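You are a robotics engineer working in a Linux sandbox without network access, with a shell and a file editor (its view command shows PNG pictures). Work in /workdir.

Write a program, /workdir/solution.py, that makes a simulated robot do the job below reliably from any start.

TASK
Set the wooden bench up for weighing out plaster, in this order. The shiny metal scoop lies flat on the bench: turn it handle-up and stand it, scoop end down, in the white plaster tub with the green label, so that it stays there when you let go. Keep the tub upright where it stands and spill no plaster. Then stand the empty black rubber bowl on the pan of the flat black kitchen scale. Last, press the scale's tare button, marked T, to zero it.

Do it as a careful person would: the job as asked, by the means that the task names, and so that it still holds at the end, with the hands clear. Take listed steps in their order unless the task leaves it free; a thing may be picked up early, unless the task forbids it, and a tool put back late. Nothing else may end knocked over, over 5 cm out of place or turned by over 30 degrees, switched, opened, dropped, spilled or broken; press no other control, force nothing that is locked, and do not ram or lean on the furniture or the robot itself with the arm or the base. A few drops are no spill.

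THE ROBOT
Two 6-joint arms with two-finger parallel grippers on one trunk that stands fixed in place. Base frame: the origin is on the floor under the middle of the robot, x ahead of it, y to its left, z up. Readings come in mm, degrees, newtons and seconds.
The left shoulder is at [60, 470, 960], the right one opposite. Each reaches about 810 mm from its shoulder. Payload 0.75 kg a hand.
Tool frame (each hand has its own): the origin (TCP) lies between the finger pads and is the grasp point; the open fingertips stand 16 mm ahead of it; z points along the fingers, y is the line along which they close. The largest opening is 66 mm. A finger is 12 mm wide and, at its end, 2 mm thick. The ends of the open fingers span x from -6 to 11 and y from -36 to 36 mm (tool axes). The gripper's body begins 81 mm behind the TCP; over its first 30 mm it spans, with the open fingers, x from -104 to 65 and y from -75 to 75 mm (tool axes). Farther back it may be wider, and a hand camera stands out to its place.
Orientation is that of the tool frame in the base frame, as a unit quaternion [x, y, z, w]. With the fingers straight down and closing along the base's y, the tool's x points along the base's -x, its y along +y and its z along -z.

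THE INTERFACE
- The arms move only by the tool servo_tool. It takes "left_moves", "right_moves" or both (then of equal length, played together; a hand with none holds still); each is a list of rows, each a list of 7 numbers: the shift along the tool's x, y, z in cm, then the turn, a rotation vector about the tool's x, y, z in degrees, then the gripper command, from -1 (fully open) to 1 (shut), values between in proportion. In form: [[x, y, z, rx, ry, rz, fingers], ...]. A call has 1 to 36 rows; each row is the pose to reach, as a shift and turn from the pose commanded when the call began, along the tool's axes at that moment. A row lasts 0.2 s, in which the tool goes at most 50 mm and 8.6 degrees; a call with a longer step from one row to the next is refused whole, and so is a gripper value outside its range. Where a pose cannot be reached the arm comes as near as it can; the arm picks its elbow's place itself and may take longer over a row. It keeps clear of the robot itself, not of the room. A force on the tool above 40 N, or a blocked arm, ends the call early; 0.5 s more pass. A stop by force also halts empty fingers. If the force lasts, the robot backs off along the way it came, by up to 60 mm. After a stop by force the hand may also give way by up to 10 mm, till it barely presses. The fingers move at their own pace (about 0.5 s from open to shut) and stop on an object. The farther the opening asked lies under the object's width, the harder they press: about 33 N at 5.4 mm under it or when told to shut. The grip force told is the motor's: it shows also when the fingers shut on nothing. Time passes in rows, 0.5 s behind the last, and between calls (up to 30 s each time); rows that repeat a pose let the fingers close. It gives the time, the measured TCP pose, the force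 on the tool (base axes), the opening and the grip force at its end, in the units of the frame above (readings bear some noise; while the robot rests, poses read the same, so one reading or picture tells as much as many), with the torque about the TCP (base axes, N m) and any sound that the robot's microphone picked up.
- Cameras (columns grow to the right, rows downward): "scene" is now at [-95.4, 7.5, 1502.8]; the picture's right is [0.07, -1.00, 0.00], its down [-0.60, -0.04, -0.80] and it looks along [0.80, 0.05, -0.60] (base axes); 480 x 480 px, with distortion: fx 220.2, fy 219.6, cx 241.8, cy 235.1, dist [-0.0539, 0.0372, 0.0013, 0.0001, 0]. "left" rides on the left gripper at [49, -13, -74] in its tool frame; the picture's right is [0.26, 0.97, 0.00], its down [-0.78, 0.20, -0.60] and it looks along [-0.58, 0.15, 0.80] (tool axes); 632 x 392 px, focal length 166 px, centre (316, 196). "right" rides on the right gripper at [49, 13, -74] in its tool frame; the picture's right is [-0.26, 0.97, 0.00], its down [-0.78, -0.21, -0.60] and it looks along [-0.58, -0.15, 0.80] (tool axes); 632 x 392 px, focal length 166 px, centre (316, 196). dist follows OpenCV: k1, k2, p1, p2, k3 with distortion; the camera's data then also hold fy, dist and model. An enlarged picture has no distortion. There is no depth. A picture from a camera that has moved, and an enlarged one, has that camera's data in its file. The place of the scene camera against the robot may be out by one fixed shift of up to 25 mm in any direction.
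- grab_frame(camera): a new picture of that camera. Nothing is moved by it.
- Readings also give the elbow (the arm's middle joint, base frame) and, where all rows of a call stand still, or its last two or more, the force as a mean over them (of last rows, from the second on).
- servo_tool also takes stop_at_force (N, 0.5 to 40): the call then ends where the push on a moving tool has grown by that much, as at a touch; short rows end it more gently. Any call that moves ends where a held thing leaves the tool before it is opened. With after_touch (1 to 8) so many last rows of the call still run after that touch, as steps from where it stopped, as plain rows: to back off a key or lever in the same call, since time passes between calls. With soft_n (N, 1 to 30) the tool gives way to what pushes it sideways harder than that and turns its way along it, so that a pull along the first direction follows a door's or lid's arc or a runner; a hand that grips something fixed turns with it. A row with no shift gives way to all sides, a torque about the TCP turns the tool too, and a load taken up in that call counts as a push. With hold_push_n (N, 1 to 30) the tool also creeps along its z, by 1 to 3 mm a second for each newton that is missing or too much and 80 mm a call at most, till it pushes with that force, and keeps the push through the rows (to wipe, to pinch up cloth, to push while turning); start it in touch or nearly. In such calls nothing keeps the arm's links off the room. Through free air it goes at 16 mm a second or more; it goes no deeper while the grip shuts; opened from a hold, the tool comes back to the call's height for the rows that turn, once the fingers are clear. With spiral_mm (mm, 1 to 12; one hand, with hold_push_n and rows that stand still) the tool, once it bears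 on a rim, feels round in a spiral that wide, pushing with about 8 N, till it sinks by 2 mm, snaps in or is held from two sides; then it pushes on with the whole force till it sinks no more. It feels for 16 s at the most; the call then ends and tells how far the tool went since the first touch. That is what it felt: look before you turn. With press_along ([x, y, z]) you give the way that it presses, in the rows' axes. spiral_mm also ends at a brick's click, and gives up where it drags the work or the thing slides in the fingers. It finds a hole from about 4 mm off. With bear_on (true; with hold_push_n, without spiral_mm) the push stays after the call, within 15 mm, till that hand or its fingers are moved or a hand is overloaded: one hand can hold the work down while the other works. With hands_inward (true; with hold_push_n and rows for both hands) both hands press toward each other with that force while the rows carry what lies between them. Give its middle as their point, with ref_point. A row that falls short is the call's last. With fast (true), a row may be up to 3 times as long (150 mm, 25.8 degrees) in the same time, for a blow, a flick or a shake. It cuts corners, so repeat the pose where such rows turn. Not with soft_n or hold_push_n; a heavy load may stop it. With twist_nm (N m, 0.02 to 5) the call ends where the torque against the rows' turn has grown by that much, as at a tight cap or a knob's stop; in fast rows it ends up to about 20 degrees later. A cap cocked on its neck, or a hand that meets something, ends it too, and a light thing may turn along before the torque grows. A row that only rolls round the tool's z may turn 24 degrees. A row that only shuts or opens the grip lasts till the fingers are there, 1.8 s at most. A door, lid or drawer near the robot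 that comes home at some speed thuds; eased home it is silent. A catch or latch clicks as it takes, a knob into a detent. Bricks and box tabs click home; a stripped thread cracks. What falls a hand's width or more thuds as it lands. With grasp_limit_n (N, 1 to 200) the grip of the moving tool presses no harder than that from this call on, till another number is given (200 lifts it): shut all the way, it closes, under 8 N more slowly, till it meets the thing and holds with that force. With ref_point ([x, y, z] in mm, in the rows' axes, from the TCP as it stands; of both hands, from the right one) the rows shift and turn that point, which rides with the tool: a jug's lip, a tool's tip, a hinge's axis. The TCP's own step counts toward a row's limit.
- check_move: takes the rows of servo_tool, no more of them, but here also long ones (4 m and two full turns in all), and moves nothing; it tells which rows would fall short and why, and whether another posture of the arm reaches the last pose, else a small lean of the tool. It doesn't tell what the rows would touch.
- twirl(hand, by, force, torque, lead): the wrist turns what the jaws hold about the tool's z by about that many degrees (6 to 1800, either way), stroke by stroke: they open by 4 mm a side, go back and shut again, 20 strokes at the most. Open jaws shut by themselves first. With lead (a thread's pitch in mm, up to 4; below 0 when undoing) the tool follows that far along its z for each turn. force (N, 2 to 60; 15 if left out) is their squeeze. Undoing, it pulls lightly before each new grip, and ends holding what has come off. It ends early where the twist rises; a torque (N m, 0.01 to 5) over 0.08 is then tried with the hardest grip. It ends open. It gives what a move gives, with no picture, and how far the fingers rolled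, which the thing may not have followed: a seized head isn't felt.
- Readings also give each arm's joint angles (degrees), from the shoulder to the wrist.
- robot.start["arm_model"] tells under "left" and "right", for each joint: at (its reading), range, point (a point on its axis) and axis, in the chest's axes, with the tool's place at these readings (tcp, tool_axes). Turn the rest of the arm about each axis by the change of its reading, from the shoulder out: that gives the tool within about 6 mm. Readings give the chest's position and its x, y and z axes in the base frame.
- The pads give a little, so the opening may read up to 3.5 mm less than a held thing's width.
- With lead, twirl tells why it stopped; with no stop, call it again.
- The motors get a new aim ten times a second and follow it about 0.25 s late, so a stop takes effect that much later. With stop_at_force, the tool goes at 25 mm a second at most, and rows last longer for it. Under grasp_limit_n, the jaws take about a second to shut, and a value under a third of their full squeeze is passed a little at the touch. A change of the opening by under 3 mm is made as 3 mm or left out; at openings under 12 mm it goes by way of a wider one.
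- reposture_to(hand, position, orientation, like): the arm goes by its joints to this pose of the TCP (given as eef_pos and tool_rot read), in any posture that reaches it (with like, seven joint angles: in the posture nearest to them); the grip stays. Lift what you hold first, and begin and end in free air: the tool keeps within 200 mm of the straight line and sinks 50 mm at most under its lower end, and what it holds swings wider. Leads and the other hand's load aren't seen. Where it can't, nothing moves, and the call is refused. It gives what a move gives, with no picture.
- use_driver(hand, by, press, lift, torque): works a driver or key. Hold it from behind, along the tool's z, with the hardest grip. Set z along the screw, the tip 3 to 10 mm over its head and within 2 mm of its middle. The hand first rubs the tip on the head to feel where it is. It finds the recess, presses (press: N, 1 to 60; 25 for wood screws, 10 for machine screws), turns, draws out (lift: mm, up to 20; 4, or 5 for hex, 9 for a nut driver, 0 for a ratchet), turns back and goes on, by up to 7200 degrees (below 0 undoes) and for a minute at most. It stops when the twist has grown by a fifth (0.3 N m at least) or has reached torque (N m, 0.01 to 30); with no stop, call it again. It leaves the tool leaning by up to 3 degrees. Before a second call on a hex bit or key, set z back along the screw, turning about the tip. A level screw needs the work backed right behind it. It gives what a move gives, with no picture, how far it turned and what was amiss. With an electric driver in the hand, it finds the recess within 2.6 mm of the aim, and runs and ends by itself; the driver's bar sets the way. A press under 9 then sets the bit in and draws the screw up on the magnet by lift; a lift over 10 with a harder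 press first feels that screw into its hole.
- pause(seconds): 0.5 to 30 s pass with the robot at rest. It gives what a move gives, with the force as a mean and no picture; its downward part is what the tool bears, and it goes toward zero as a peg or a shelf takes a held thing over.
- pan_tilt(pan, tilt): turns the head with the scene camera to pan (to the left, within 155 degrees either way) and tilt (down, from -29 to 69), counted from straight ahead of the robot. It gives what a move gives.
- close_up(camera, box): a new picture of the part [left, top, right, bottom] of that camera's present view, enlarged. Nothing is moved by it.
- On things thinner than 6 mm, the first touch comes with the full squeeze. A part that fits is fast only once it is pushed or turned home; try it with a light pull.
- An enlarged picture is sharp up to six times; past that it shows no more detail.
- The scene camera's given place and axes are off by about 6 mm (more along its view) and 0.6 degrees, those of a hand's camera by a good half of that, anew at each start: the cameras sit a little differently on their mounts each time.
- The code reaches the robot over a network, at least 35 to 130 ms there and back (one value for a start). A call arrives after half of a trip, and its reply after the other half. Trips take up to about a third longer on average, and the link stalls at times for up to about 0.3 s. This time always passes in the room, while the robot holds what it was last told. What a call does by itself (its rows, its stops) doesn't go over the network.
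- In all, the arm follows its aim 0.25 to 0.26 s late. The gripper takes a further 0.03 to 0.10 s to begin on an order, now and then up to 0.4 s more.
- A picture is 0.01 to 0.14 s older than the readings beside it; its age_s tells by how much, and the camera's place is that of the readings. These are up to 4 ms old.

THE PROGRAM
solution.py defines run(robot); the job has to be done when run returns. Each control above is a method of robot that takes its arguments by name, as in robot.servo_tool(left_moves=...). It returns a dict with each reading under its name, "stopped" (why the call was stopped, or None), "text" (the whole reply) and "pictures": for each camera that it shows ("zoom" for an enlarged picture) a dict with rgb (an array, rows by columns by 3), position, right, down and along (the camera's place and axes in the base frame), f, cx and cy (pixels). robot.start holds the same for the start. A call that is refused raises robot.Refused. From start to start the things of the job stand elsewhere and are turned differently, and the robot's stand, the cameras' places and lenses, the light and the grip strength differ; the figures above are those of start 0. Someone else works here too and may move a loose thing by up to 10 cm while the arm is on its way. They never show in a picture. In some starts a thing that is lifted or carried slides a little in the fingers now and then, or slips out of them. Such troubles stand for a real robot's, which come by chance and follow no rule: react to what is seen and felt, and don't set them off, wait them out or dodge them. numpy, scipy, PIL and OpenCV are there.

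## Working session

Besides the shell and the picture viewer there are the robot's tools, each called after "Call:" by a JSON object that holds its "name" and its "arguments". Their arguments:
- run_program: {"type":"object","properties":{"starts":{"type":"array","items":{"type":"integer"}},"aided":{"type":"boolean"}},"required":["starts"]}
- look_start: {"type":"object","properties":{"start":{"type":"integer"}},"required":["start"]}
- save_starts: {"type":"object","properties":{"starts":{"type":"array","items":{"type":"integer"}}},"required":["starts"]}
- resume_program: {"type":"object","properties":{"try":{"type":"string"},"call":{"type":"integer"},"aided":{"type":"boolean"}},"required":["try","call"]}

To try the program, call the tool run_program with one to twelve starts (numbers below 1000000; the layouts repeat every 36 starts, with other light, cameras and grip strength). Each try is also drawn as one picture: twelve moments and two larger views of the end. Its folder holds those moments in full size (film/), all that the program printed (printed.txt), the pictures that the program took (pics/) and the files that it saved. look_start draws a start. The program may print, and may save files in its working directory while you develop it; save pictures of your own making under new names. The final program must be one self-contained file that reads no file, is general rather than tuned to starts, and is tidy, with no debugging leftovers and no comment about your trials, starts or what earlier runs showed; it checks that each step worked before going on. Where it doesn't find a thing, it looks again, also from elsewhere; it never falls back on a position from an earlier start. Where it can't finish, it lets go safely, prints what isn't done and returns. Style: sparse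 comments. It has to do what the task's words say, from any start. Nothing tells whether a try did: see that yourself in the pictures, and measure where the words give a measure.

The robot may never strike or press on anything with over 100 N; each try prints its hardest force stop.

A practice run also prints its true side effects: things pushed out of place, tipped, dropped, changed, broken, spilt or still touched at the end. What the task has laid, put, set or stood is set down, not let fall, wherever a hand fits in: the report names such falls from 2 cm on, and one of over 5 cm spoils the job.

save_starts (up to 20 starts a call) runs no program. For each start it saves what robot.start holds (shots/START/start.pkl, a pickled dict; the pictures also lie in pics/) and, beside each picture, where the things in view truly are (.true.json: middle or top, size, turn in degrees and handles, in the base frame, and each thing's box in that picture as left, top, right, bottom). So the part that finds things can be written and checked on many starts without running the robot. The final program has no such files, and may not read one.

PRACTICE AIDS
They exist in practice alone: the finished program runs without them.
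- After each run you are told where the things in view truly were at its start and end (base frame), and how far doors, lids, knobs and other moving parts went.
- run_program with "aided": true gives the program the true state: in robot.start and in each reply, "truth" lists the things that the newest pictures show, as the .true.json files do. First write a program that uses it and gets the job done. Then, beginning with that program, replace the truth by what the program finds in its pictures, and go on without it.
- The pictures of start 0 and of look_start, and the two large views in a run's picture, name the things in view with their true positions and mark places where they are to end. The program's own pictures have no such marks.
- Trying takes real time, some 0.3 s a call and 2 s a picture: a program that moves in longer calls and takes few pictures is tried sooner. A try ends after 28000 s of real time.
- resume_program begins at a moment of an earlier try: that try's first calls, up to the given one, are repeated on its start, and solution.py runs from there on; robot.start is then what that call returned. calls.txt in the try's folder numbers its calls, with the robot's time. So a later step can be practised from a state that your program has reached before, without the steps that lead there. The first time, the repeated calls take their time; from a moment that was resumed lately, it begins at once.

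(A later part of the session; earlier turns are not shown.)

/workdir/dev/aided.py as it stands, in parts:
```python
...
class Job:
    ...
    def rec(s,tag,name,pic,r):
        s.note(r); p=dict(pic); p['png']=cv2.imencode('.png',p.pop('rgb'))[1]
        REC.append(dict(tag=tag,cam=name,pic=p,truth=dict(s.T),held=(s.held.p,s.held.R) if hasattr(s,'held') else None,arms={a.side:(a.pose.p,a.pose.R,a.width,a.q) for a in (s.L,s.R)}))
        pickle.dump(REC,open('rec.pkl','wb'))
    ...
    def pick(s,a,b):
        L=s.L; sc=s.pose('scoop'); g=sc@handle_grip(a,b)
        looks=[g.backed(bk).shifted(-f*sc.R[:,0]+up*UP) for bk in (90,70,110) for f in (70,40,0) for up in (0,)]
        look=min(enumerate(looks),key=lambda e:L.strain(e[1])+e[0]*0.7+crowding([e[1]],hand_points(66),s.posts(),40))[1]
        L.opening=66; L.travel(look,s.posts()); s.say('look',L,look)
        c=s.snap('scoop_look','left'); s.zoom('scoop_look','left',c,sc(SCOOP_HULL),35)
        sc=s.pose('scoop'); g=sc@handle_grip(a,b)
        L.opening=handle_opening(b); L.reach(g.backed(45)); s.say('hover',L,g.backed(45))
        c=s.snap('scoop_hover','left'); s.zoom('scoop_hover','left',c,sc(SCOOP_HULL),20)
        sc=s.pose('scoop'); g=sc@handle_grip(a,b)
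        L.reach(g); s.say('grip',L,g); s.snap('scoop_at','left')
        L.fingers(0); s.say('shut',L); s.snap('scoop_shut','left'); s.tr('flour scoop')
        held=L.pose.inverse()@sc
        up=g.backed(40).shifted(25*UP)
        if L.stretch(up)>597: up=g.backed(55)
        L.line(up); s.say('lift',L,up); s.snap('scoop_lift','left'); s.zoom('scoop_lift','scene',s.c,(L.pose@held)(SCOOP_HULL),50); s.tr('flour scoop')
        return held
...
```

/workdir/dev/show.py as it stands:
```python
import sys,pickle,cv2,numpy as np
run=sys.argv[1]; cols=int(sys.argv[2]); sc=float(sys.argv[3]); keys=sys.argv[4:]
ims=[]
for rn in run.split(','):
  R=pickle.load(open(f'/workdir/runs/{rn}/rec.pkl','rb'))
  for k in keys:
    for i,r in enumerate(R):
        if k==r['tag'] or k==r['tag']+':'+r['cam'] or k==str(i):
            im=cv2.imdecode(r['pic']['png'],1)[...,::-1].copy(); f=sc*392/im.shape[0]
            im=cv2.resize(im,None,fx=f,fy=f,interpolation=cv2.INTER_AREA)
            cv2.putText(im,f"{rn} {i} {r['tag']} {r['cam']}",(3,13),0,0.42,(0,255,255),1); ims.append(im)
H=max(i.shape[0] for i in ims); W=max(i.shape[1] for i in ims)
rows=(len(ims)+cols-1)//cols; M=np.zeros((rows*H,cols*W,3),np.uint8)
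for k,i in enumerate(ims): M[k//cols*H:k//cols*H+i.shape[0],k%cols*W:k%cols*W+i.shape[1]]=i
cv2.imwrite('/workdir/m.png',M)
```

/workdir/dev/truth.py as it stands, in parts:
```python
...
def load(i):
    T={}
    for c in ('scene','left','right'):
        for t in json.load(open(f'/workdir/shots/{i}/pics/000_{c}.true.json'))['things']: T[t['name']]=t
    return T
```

View /workdir/m.png

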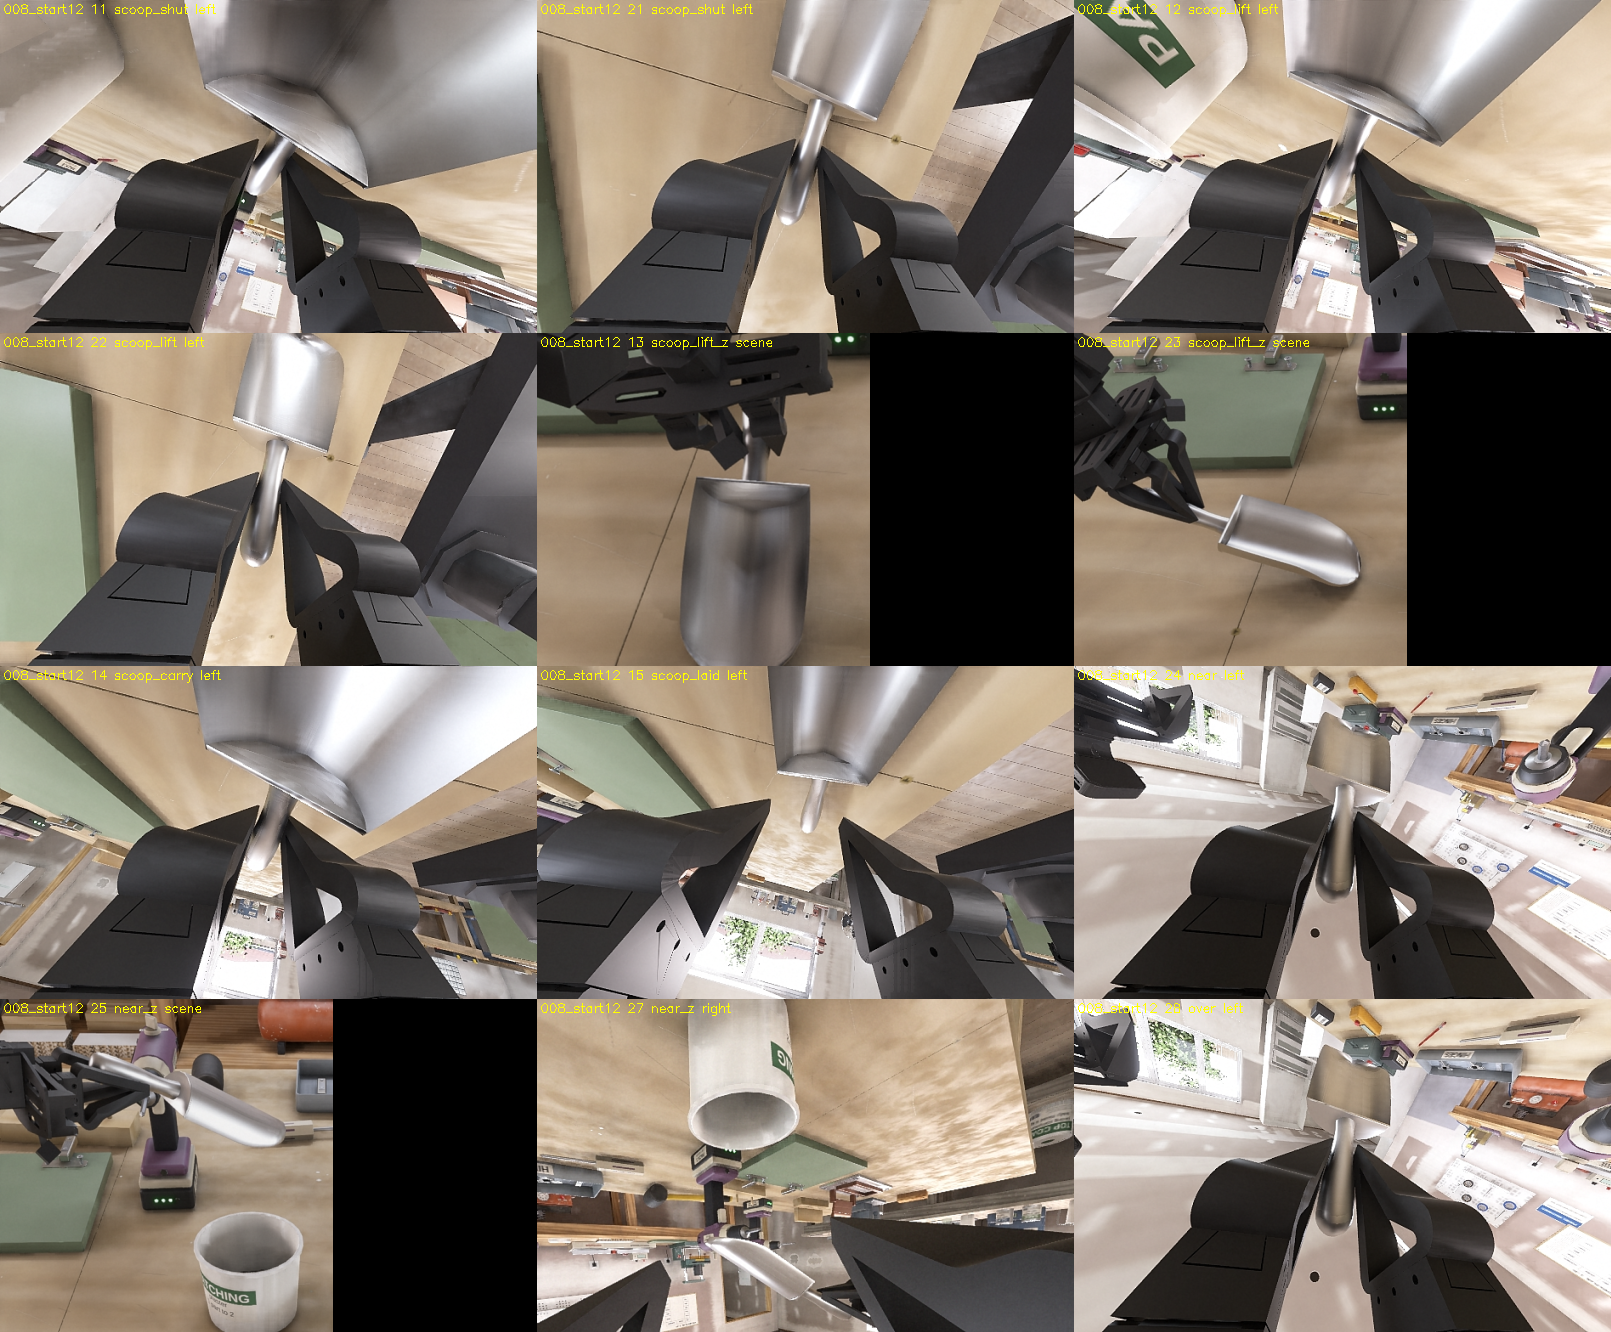

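```bash
cd /workdir; for r in runs/006* runs/007* runs/008*; do echo == $r; grep -A1 -E "^(shut left|lift left)" $r/printed.txt | grep -v '^--' | cut -c1-150 | sed 's/err.* w / w /'; grep -A3 "^over left" $r/printed.txt | cut -c1-120 | sed 's/err.* w / w /' | grep truth; done; python3 - <<E
import json
d=json.load(open('/workdir/shots/0/pics/000_scene.true.json'))
print({k:v for k,v in d.items() if k!='things'})
for t in d['things']:
    if any(w in t['name'] for w in ('scoop','tub','bowl','scale')): print(t)
E
```

```text
== runs/006_start0
shut left t 19.6 p [586.2 299.6 906.5]  w 17.4 32.9 F [-2.4, -1.0, 5.0]  []
   truth flour scoop [579.0, 360.0, 901.0] -84.0 1 [878.0, 923.0] [[586.0, 295.0, 904.0]] None
lift left t 21.9 p [582.8 298.8 967.9]  w 17.4 33.1 F [21.3, -7.0, -0.3]  []
   truth flour scoop [576.0, 359.0, 961.0] -85.0 2 [937.0, 984.0] [[583.0, 294.0, 966.0]] None
   truth flour scoop [689.0, 110.0, 1107.0] 164.0 91 [997.0, 1217.0] [[686.0, 115.0, 1172.0]] None
== runs/007_start1
shut left t 22.3 p [477.5 266.4 906.7]  w 17.1 27.3 F [-6.1, 3.7, 1.5]  []
   truth flour scoop [529.0, 301.0, 900.0] -147.0 4 [876.0, 925.0] [[474.0, 265.0, 904.0]] None
lift left t 24.5 p [469.  258.2 969.4]  w 17.1 27.0 F [-0.4, 2.0, -9.4]  []
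   truth flour scoop [520.0, 293.0, 963.0] -147.0 4 [939.0, 987.0] [[466.0, 257.0, 967.0]] None
   truth flour scoop [612.0, 97.0, 1108.0] -120.0 89 [997.0, 1220.0] [[609.0, 98.0, 1174.0]] None
== runs/007_start5
shut left t 18.1 p [711.9 341.9 908. ]  w 17.6 27.0 F [-23.5, 4.3, -0.2]  []
   truth flour scoop [709.0, 401.0, 901.0] -83.0 1 [880.0, 922.0] [[718.0, 336.0, 905.0]] None
lift left t 19.7 p [686.8 353.  952.6]  w 17.6 27.0 F [24.6, -2.8, -2.3]  []
   truth flour scoop [684.0, 412.0, 945.0] -84.0 2 [924.0, 967.0] [[692.0, 347.0, 949.0]] None
shut left t 48.6 p [589.9 357.8 908.5]  w 17.2 27.2 F [-6.8, 1.5, 1.6]  []
   truth flour scoop [611.0, 417.0, 901.0] -113.0 6 [874.0, 927.0] [[586.0, 357.0, 904.0]] None
lift left t 50.4 p [585.2 347.4 962.7]  w 17.2 27.3 F [1.1, 0.1, -9.9]  []
   truth flour scoop [607.0, 407.0, 955.0] -114.0 5 [930.0, 980.0] [[582.0, 346.0, 958.0]] None
   truth flour scoop [590.0, 79.0, 1114.0] -13.0 86 [1001.0, 1227.0] [[594.0, 82.0, 1179.0]] None
== runs/007_start7
shut left t 20.4 p [537.8 358.6 909.4]  w 16.1 26.8 F [-14.7, 2.4, 0.9]  []
   truth flour scoop [595.0, 334.0, 901.0] 163.0 6 [877.0, 926.0] [[532.0, 352.0, 905.0]] None
lift left t 22.1 p [516.5 368.3 964.6]  w 16.1 27.3 F [-1.1, -0.6, -10.9]  []
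   truth flour scoop [575.0, 346.0, 955.0] 163.0 6 [929.0, 980.0] [[512.0, 364.0, 959.0]] None
   truth flour scoop [526.0, 185.0, 1099.0] -74.0 85 [988.0, 1210.0] [[527.0, 184.0, 1165.0]] None
== runs/008_start11
shut left t 18.2 p [624.1 308.5 903.5]  w 16.8 20.8 F [12.9, -2.5, 5.4]  []
   truth flour scoop [591.0, 256.0, 901.0] 57.0 2 [876.0, 927.0] [[626.0, 311.0, 903.0]] None
lift left t 20.3 p [617.2 319.8 965.6]  w 16.8 20.5 F [-1.1, -0.1, -10.2]  []
   truth flour scoop [585.0, 267.0, 964.0] 57.0 3 [938.0, 989.0] [[619.0, 323.0, 965.0]] None
   truth flour scoop [659.0, 70.0, 1101.0] 89.0 95 [987.0, 1215.0] [[657.0, 82.0, 1166.0]] None
== runs/008_start12
shut left t 20.6 p [674.2 236.6 906. ]  w 18.2 33.4 F [-24.3, 10.2, 0.5]  []
   truth flour scoop [613.0, 240.0, 901.0] 1.0 1 [879.0, 922.0] [[679.0, 242.0, 905.0]] None
lift left t 22.4 p [651.4 242.5 953.8]  w 18.0 32.9 F [11.1, -4.3, -5.0]  []
   truth flour scoop [594.0, 241.0, 930.0] 4.0 16 [879.0, 981.0] [[656.0, 247.0, 952.0]] None
shut left t 50.0 p [572.7 355.1 908.4]  w 18.2 33.0 F [-4.0, 2.0, 5.2]  []
   truth flour scoop [573.0, 293.0, 902.0] 86.0 18 [870.0, 933.0] [[575.0, 359.0, 905.0]] None
lift left t 51.8 p [573.4 369.1 965.2]  w 17.8 32.8 F [-1.9, -1.1, -10.6]  []
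   truth flour scoop [575.0, 313.0, 937.0] 88.0 23 [873.0, 1000.0] [[575.0, 374.0, 962.0]] None
   truth flour scoop [659.0, 74.0, 1144.0] 120.0 142 [1057.0, 1231.0] [[633.0, 123.0, 1181.0]] None
== runs/008_start15
shut left t 18.8 p [738.3 354.3 906. ]  w 19.4 29.2 F [-27.6, 5.8, 0.3]  []
   truth flour scoop [679.0, 336.0, 901.0] 10.0 1 [879.0, 922.0] [[743.0, 348.0, 905.0]] None
lift left t 20.7 p [713.1 351.2 947.5]  w 19.2 28.8 F [28.6, -7.1, -3.8]  []
   truth flour scoop [657.0, 332.0, 926.0] 11.0 14 [878.0, 974.0] [[718.0, 345.0, 946.0]] None
shut left t 55.4 p [587.2 388.3 908.5]  w 16.5 28.9 F [-0.5, 1.1, 5.5]  []
   truth flour scoop [577.0, 326.0, 901.0] 79.0 20 [869.0, 934.0] [[586.0, 391.0, 905.0]] None
lift left t 57.3 p [585.6 405.  962.3]  w 15.8 29.1 F [-0.3, 0.0, -10.1]  []
   truth flour scoop [576.0, 345.0, 954.0] 80.0 17 [920.0, 989.0] [[585.0, 410.0, 960.0]] None
   truth flour scoop [668.0, 184.0, 1100.0] 162.0 93 [987.0, 1212.0] [[662.0, 190.0, 1165.0]] None
== runs/008_start2
shut left t 19.3 p [650.2 425.  903.4]  w 17.8 22.3 F [-8.9, 0.2, 1.1]  []
   truth flour scoop [676.0, 365.0, 901.0] 114.0 1 [878.0, 924.0] [[649.0, 425.0, 904.0]] None
lift left t 21.5 p [642.  435.6 962.4]  w 17.5 23.6 F [-2.8, -0.2, -10.6]  []
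   truth flour scoop [669.0, 376.0, 961.0] 114.0 1 [937.0, 984.0] [[641.0, 435.0, 963.0]] None
   truth flour scoop [678.0, 141.0, 1108.0] 143.0 98 [996.0, 1219.0] [[668.0, 150.0, 1172.0]] None
== runs/008_start3
shut left t 20.1 p [541.5 378.5 907.2]  w 16.8 21.1 F [1.0, 1.2, 5.5]  []
   truth flour scoop [583.0, 334.0, 901.0] 133.0 0 [879.0, 922.0] [[538.0, 381.0, 904.0]] None
lift left t 22.2 p [532.1 390.1 969.4]  w 16.8 21.1 F [1.6, -2.2, -8.3]  []
   truth flour scoop [575.0, 347.0, 964.0] 134.0 1 [941.0, 987.0] [[528.0, 393.0, 967.0]] None
   truth flour scoop [518.0, 72.0, 1105.0] 113.0 95 [994.0, 1216.0] [[515.0, 82.0, 1170.0]] None
== runs/008_start4
shut left t 22.0 p [498.2 402.3 906.1]  w 17.3 23.5 F [-2.1, 1.2, 3.2]  []
   truth flour scoop [556.0, 380.0, 901.0] 156.0 3 [876.0, 925.0] [[496.0, 406.0, 904.0]] None
lift left t 24.1 p [486.3 409.  968.1]  w 17.3 22.3 F [-0.3, -1.6, -11.8]  []
   truth flour scoop [544.0, 385.0, 963.0] 155.0 3 [938.0, 989.0] [[484.0, 412.0, 966.0]] None
   truth flour scoop [629.0, 190.0, 1116.0] 85.0 97 [1001.0, 1231.0] [[628.0, 205.0, 1180.0]] None
{'time_s': 0.0}
{'name': 'flour scoop', 'centre': [579.0, 360.0, 901.0], 'size': [219.0, 75.0, 41.0], 'yaw': -84.0, 'tilt': 0, 'foot_top_z': [880.0, 921.0], 'handles': [[587.0, 295.0, 905.0]], 'box': [142, 242, 184, 259]}
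{'name': 'plaster tub', 'centre': [688.0, 108.0, 930.0], 'size': [120.0, 117.0, 100.0], 'yaw': 95.0, 'tilt': 0, 'foot_top_z': [880.0, 980.0], 'box': [218, 219, 243, 249]}
{'name': 'rubber bowl', 'centre': [569.0, -101.0, 910.0], 'size': [120.0, 117.0, 60.0], 'yaw': 83.0, 'tilt': 0, 'foot_top_z': [880.0, 940.0], 'box': [264, 242, 297, 272]}
{'name': 'kitchen scale pan', 'top': [578.0, -280.0, 898.0], 'size': [146.0, 140.0], 'yaw': -90.0}
{'name': 'kitchen scale tare button', 'centre': [474.0, -335.0, 899.0], 'handles': [[474.0, -335.0, 901.0]], 'moves': 'slides', 'axis': [0.0, 0.0, -1.0], 'now': -0.0, 'shut_open': [0.0, 2.0]}
{'name': 'kitchen scale', 'centre': [560.0, -280.0, 889.0], 'size': [170.0, 220.0, 18.0], 'yaw': -90.0, 'tilt': 0, 'foot_top_z': [880.0, 898.0], 'box': [300, 245, 355, 287]}
```

```bash
cd /workdir/dev; cat > v1.py <<E
import sys,pickle,cv2,numpy as np
ims=[]
for rn in ['006_start0','007_start1','007_start5','007_start7','008_start2','008_start3','008_start4','008_start11','008_start12','008_start15']:
  R=pickle.load(open(f'/workdir/runs/{rn}/rec.pkl','rb'))
  for r in R:
    if r['tag']=='scoop_shut':
        im=cv2.imdecode(r['pic']['png'],1)[...,::-1][70:290,220:420].copy()
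        im=cv2.resize(im,None,fx=1.6,fy=1.6,interpolation=cv2.INTER_CUBIC)
        cv2.putText(im,f"{rn} w{r['arms']['left'][2]}",(3,13),0,0.45,(0,0,255),1); ims.append(im)
cols=5
H=max(i.shape[0] for i in ims); W=max(i.shape[1] for i in ims)
rows=(len(ims)+cols-1)//cols; M=np.zeros((rows*H,cols*W,3),np.uint8)
for k,i in enumerate(ims): M[k//cols*H:k//cols*H+i.shape[0],k%cols*W:k%cols*W+i.shape[1]]=i
cv2.imwrite('/workdir/m.png',M)
E
python3 v1.py
```

```text
(no output)
```

View /workdir/m.png

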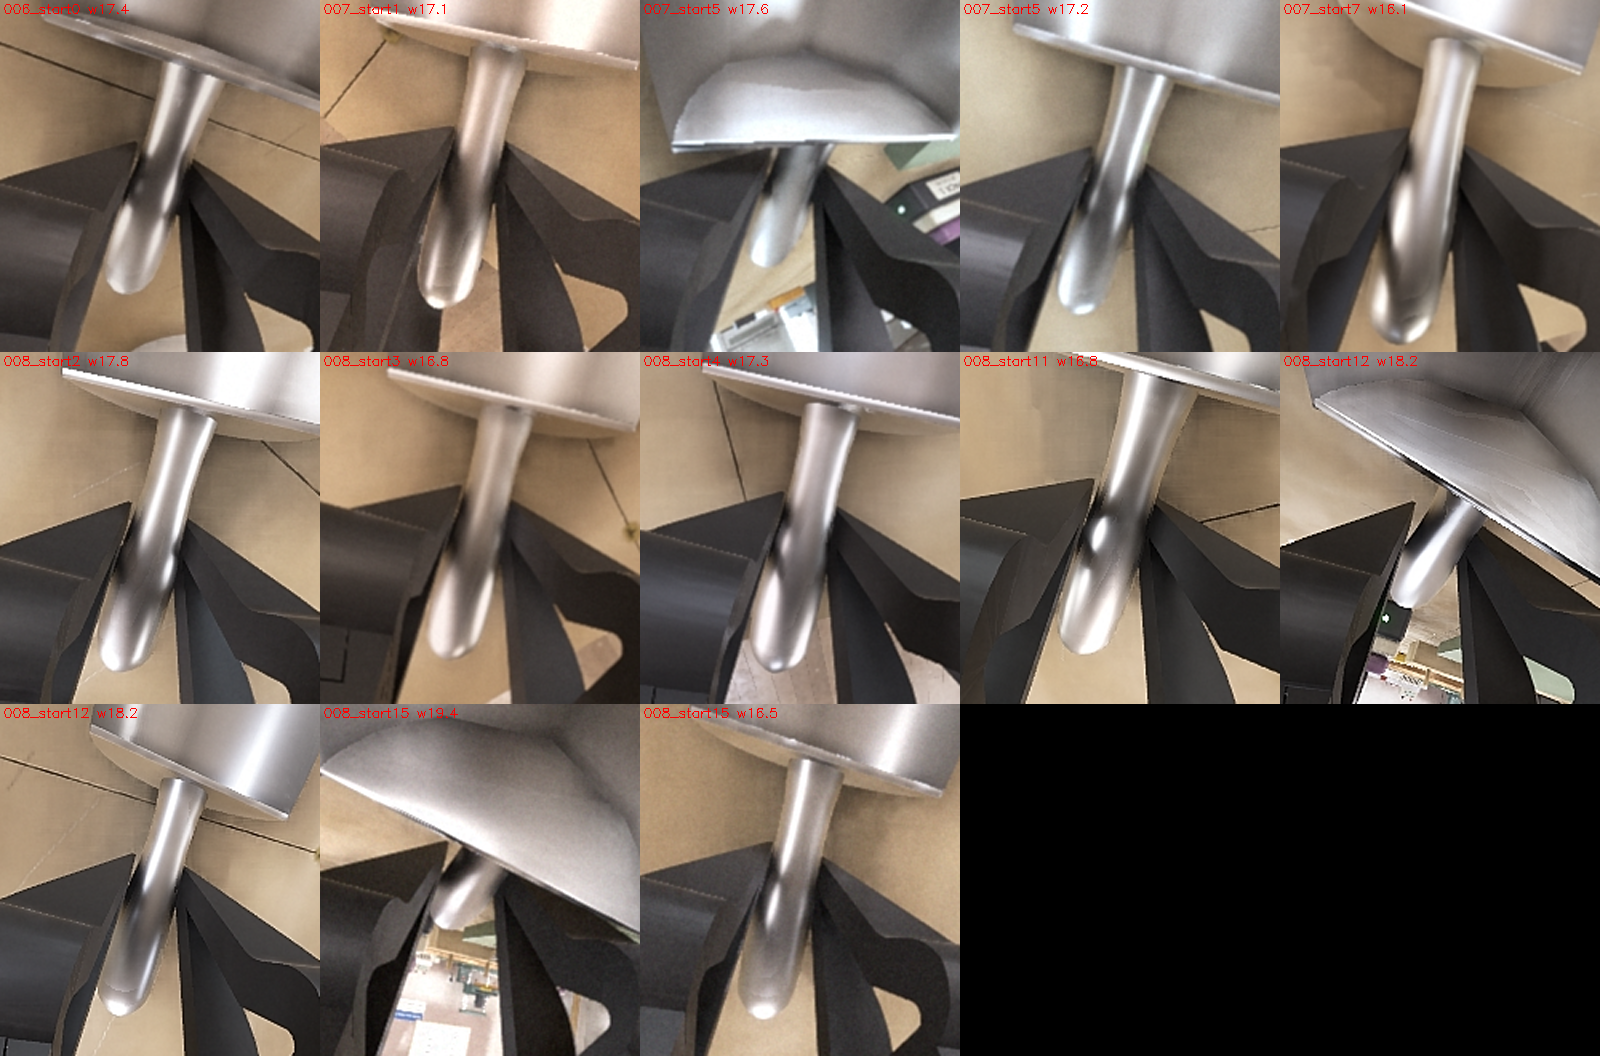

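```bash
cd /workdir/dev; cat > v2.py <<E
import sys,pickle,numpy as np
for rn in ['006_start0','007_start1','007_start5','007_start7','008_start2','008_start3','008_start4','008_start11','008_start12','008_start15']:
  R=pickle.load(open(f'/workdir/runs/{rn}/rec.pkl','rb')); print('==',rn)
  for n in ('rubber bowl','plaster tub','kitchen scale','flour scoop'):
    last=None; out=[]
    for r in R:
        t=r['truth'].get(n)
        if not t: continue
        v=(*[int(x) for x in t['centre']],t['tilt'])
        if last is None or np.abs(np.subtract(v,last)).max()>2:
            out.append(f"{r['tag']}{v}".replace(' ',''));last=v
            if n=='flour scoop' and 'lift' in r['tag']: break
    print('  ',n,' '.join(out))
E
python3 v2.py
```

```text
== 006_start0
   rubber bowl survey(569,-101,910,0) bowl_shut(566,-105,910,0) bowl_lift(567,-114,967,0) bowl_over(570,-280,952,2) bowl_down(569,-280,949,2) bowl_set(568,-279,928,0)
   plaster tub survey(688,108,930,0)
   kitchen scale survey(560,-280,889,0)
   flour scoop survey(579,360,901,0) scoop_lift(576,359,961,2)
== 007_start1
   rubber bowl survey(612,-90,910,0) bowl_shut(618,-88,917,7) bowl_lift(606,-98,962,7) bowl_over(583,-282,957,7) bowl_down(585,-279,934,7) bowl_set(587,-284,928,0)
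   plaster tub survey(612,102,930,0)
   kitchen scale survey(560,-280,889,0)
   flour scoop survey(529,300,901,0) scoop_shut(529,301,900,4) scoop_lift(520,293,963,4)
== 007_start5
   rubber bowl survey(635,-104,910,0) bowl_shut(635,-95,915,5) bowl_lift(618,-95,961,5) bowl_over(628,-275,954,4) bowl_down(630,-275,931,3) bowl_set(627,-282,928,0)
   plaster tub survey(593,70,930,0)
   kitchen scale survey(610,-280,889,0)
   flour scoop survey(721,327,901,0) scoop_look(708,401,901,0) scoop_lift(684,412,945,2)
== 007_start7
   rubber bowl survey(595,17,910,0)
   plaster tub survey(530,177,930,0)
   kitchen scale near(560,-180,889,0)
   flour scoop survey(598,343,901,0) scoop_shut(595,334,901,6) scoop_lift(575,346,955,6)
== 008_start2
   rubber bowl survey(615,-67,910,0) bowl_shut(619,-76,912,2) bowl_lift(605,-92,954,3) bowl_over(630,-239,943,6) bowl_down(630,-239,929,1) tare_look(600,-240,928,0)
   plaster tub survey(692,133,930,0)
   kitchen scale near(610,-230,889,0)
   flour scoop survey(676,365,901,0) scoop_lift(669,376,960,1)
== 008_start3
   rubber bowl survey(594,-103,910,0) bowl_shut(597,-99,910,0) bowl_lift(583,-96,956,1) bowl_over(578,-276,952,2) bowl_down(580,-275,928,0)
   plaster tub survey(530,61,930,0)
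   kitchen scale survey(560,-280,889,0)
   flour scoop survey(583,334,901,0) scoop_lift(575,347,964,1)
== 008_start4
   rubber bowl survey(528,0,910,0) bowl_shut(529,3,911,0) bowl_lift(515,-4,956,1) bowl_over(578,-178,953,2) bowl_down(579,-178,929,1)
   plaster tub survey(640,176,930,0)
   kitchen scale survey(560,-180,889,0)
   flour scoop survey(553,371,901,0) scoop_shut(556,380,901,3) scoop_lift(544,385,963,3)
== 008_start11
   rubber bowl survey(712,-102,910,0) bowl_shut(710,-109,916,7) bowl_lift(692,-126,942,6) bowl_over(622,-276,957,6) bowl_down(621,-274,935,7) bowl_set(621,-271,928,0)
   plaster tub survey(675,65,930,0)
   kitchen scale survey(610,-280,889,0)
   flour scoop survey(586,259,901,0) scoop_shut(591,256,901,2) scoop_lift(585,267,964,3)
== 008_start12
   rubber bowl survey(563,-107,910,0) bowl_hover(623,-98,910,0) bowl_at(658,-95,910,0)
   plaster tub survey(641,90,930,0)
   kitchen scale survey(560,-280,889,0)
   flour scoop survey(612,239,901,0) scoop_lift(594,241,930,16)
== 008_start15
   rubber bowl survey(625,16,910,0) bowl_at(633,20,910,0) bowl_shut(616,26,917,8) bowl_lift(595,8,928,3) bowl_over(569,-173,951,7) bowl_down(569,-173,935,8) bowl_set(572,-171,928,0)
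   plaster tub survey(690,181,930,0) down(686,180,930,0)
   kitchen scale survey(560,-180,889,0)
   flour scoop survey(680,342,901,0) scoop_shut(679,336,901,1) scoop_lift(657,332,926,14)
```

```bash
cd /workdir/dev; python3 show.py 008_start2 3 0.8 bowl_look bowl_hover bowl_shut bowl_over:right bowl_over_z bowl_down bowl_set tare_look end_scale_z; grep -E "right t" ../runs/008_start2/printed.txt | cut -c1-200; python3 - <<E
import pickle
for r in pickle.load(open('/workdir/runs/008_start2/rec.pkl','rb'))[-14:]: print(r['tag'],r['truth']['rubber bowl']['centre'],r['arms']['right'][0].round(),r['arms']['right'][1][:,2].round(2),r['arms']['right'][1][:,1].round(2))
E
```

```text
watch right t 43.1 p [ 528.2  -26.  1141. ] err (array([ 2.6, -0.2,  1. ]), array([ 0.2, -0.5, -0.3])) w 66.0 0.1 F [-8.2, -7.9, -0.7]  []
look right t 79.7 p [533.4 -82.1 994.9] err (array([-2.3, -1.2, -4.4]), array([-0.5,  0.4,  0. ])) w 66.0 0.1 F [3.6, 2.6, 6.7]  []
grip right t 83.2 p [568.7 -40.5 925.7] err (array([ 0.5, -0.5, -0.3]), array([-0.1, -0.3,  0.1])) w 45.1 0.2 F [-19.0, -16.4, -0.9]  []
shut right t 84.8 p [569.4 -39.6 927.2] err None w 3.1 22.7 F [-21.5, -16.2, -0.6]  []
lift right t 86.8 p [557.5 -55.4 970.9] err None w 2.9 22.7 F [-2.1, -0.6, -9.2]  []
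overpan right t 91.1 p [ 602.6 -184.3  970.8] err (array([ 0.4, -0.8,  0.6]), array([-0.1,  0. ,  0. ])) w 2.9 23.1 F [3.4, 1.9, 6.0]  []
set right t 97.7 p [ 602.5 -181.3  951.2] err (array([0.3, 2.2, 6. ]), array([ 0.4, -1.4,  0.4])) w 2.9 22.7 F [7.2, 5.3, 9.9]  []
hover right t 109.9 p [ 525.6 -283.7  931. ] err (array([-0.7,  0.4, -1. ]), array([ 0. , -0.1, -0.2])) w 0.0 17.8 F [-1.0, -0.2, 3.7]  []
press -5 right t 111.2 p [ 525.4 -284.4  923.7] err (array([-0.9, -0.3,  6.7]), array([ 0.2, -0.2, -0.2])) w 0.0 17.0 F [3.0, 2.3, 6.3]  []
press 0 right t 112.4 p [ 525.4 -285.1  918.6] err (array([-0.9, -1. ,  1.6]), array([-0.1, -0. , -0.1])) w 0.0 17.7 F [3.8, 1.0, 6.2]  []
press 5 right t 113.4 p [ 524.9 -284.   913.8] err (array([-1.4,  0.1, -3.2]), array([-0.2, -0.2,  0.2])) w 0.0 17.6 F [5.1, 1.6, 6.7]  ['heard: click']
bowl_lift [605.0, -92.0, 954.0] [558. -55. 971.] [ 0.35  0.44 -0.82] [-0.86  0.5  -0.1 ]
bowl_lift_z [605.0, -92.0, 954.0] [558. -55. 971.] [ 0.35  0.44 -0.82] [-0.86  0.5  -0.1 ]
bowl_over [630.0, -239.0, 943.0] [ 603. -184.  971.] [ 0.55  0.21 -0.81] [-0.5   0.86 -0.11]
bowl_over_z [630.0, -239.0, 943.0] [ 603. -184.  971.] [ 0.55  0.21 -0.81] [-0.5   0.86 -0.11]
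bowl_down [630.0, -239.0, 929.0] [ 602. -181.  951.] [ 0.56  0.22 -0.8 ] [-0.5   0.86 -0.12]
bowl_set [630.0, -238.0, 928.0] [ 564. -199.  994.] [ 0.55  0.2  -0.81] [-0.5   0.86 -0.12]
tare_look [600.0, -240.0, 928.0] [ 552. -284.  987.] [ 0.01  0.   -1.  ] [-0.37  0.93  0.  ]
tare_look_z [600.0, -240.0, 928.0] [ 552. -284.  987.] [ 0.01  0.   -1.  ] [-0.37  0.93  0.  ]
tare_hover [600.0, -240.0, 928.0] [ 526. -284.  931.] [ 0.  0. -1.] [-0.37  0.93 -0.  ]
tare_hover_z [600.0, -240.0, 928.0] [ 526. -284.  931.] [ 0.  0. -1.] [-0.37  0.93 -0.  ]
tare_press [600.0, -240.0, 928.0] [ 525. -284.  914.] [ 0. -0. -1.] [-0.37  0.93 -0.  ]
tare_after [600.0, -240.0, 928.0] [ 528. -284.  943.] [ 0.  0. -1.] [-0.37  0.93  0.  ]
end_scale_z [600.0, -240.0, 928.0] [ 250. -638. 1154.] [ 0.02 -0.01 -1.  ] [-0.01  1.   -0.01]
end_z [600.0, -240.0, 928.0] [ 250. -638. 1154.] [ 0.02 -0.01 -1.  ] [-0.01  1.   -0.01]
```

View /workdir/m.png

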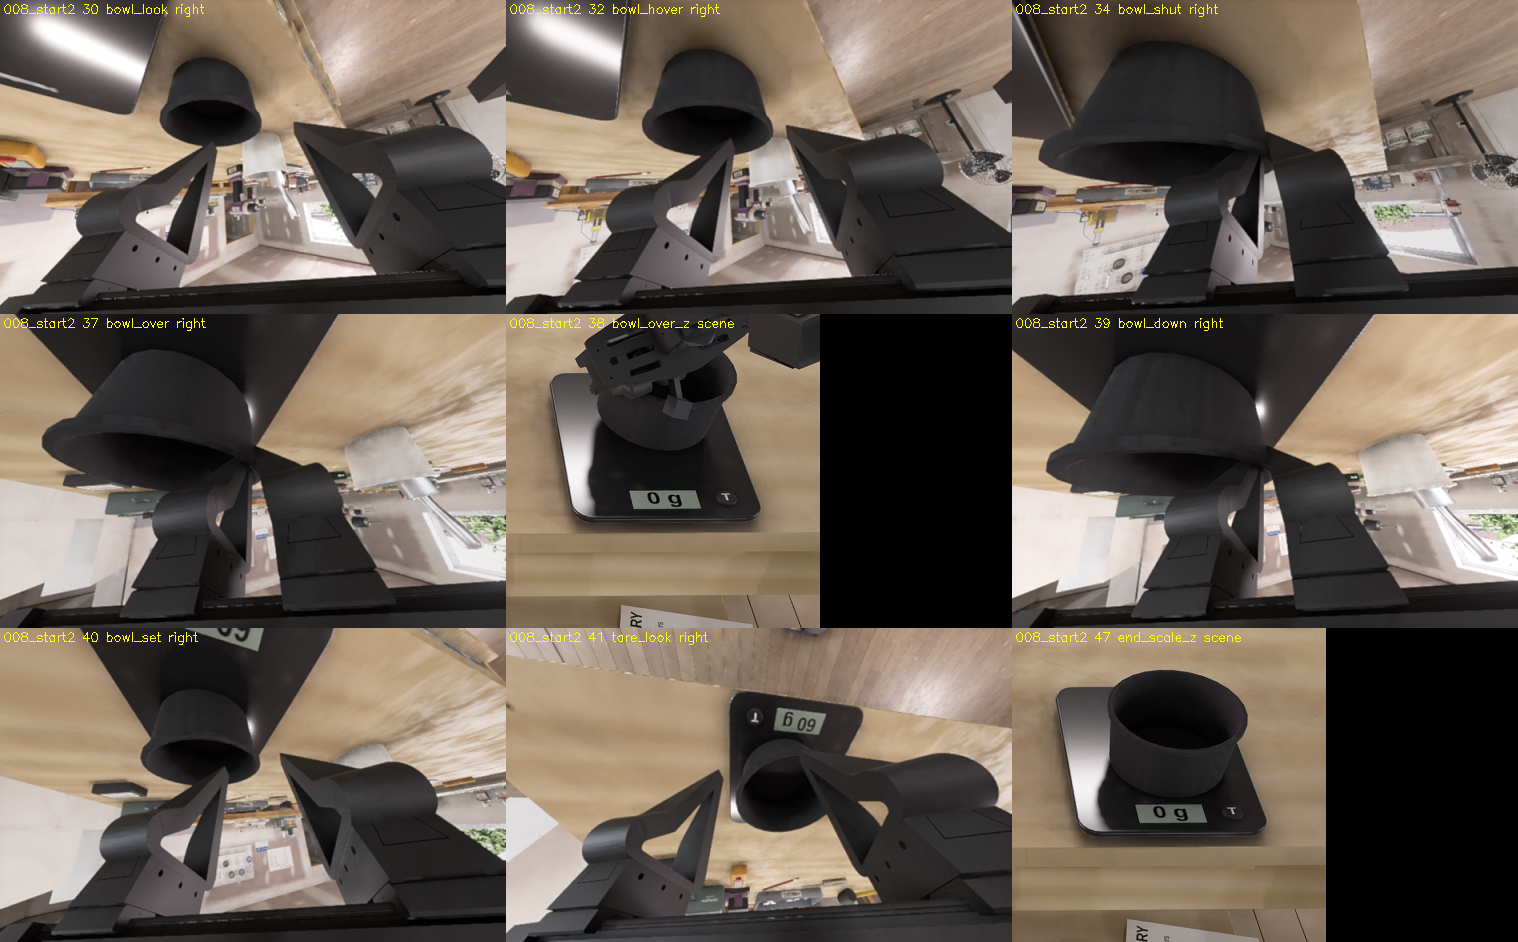

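```bash
cd /workdir/dev; python3 show.py 008_start2,008_start3,008_start11,007_start5 4 0.66 scoop_look scoop_hover near:left over:left
```

```text
(no output)
```

View /workdir/m.png

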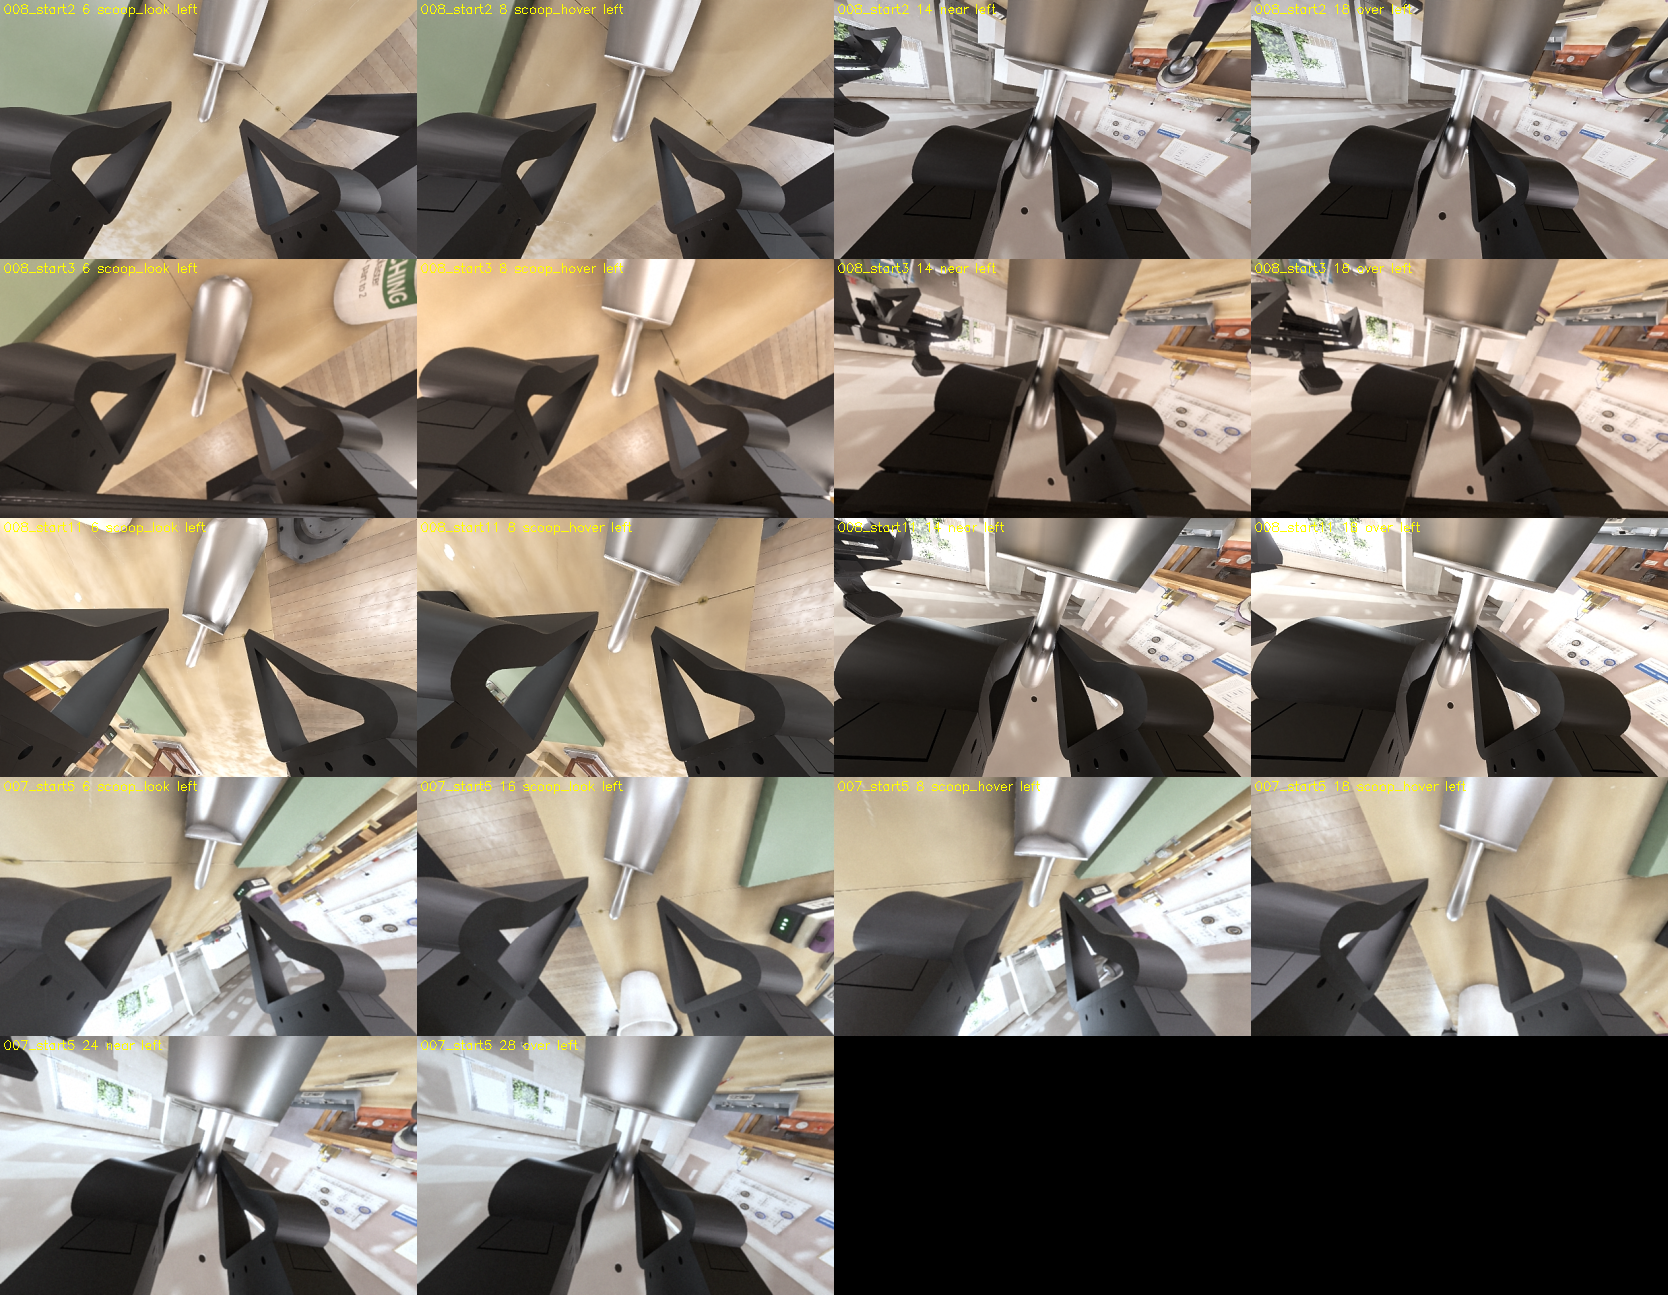

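```bash
cd /workdir/dev; cat > v3.py <<E
import sys,pickle,cv2,numpy as np
runs=sys.argv[1].split(','); cols=int(sys.argv[2]); S=int(sys.argv[3]); keys=sys.argv[4:]
ims=[]
for rn in runs:
  R=pickle.load(open(f'/workdir/runs/{rn}/rec.pkl','rb'))
  for k in keys:
    for i,r in enumerate(R):
        if k==r['tag'] or k==r['tag']+':'+r['cam'] or k==str(i):
            im=cv2.imdecode(r['pic']['png'],1)[...,::-1].copy(); h,w=im.shape[:2]
            if w>h: im=im[:,(w-h)//2:(w+h)//2]
            im=cv2.resize(im,(S,S),interpolation=cv2.INTER_AREA)
            cv2.putText(im,f"{rn[4:]} {i} {r['tag']} {r['cam']}",(3,13),0,0.42,(0,255,255),1); ims.append(im)
rows=(len(ims)+cols-1)//cols; M=np.zeros((rows*S,cols*S,3),np.uint8)
for k,i in enumerate(ims): M[k//cols*S:k//cols*S+S,k%cols*S:k%cols*S+S]=i
cv2.imwrite('/workdir/m.png',M)
E
python3 v3.py 008_start2,008_start3,008_start11,007_start1 5 330 over_z:scene over_z:right down_z stood2_z s_scoop_z
```

```text
(no output)
```

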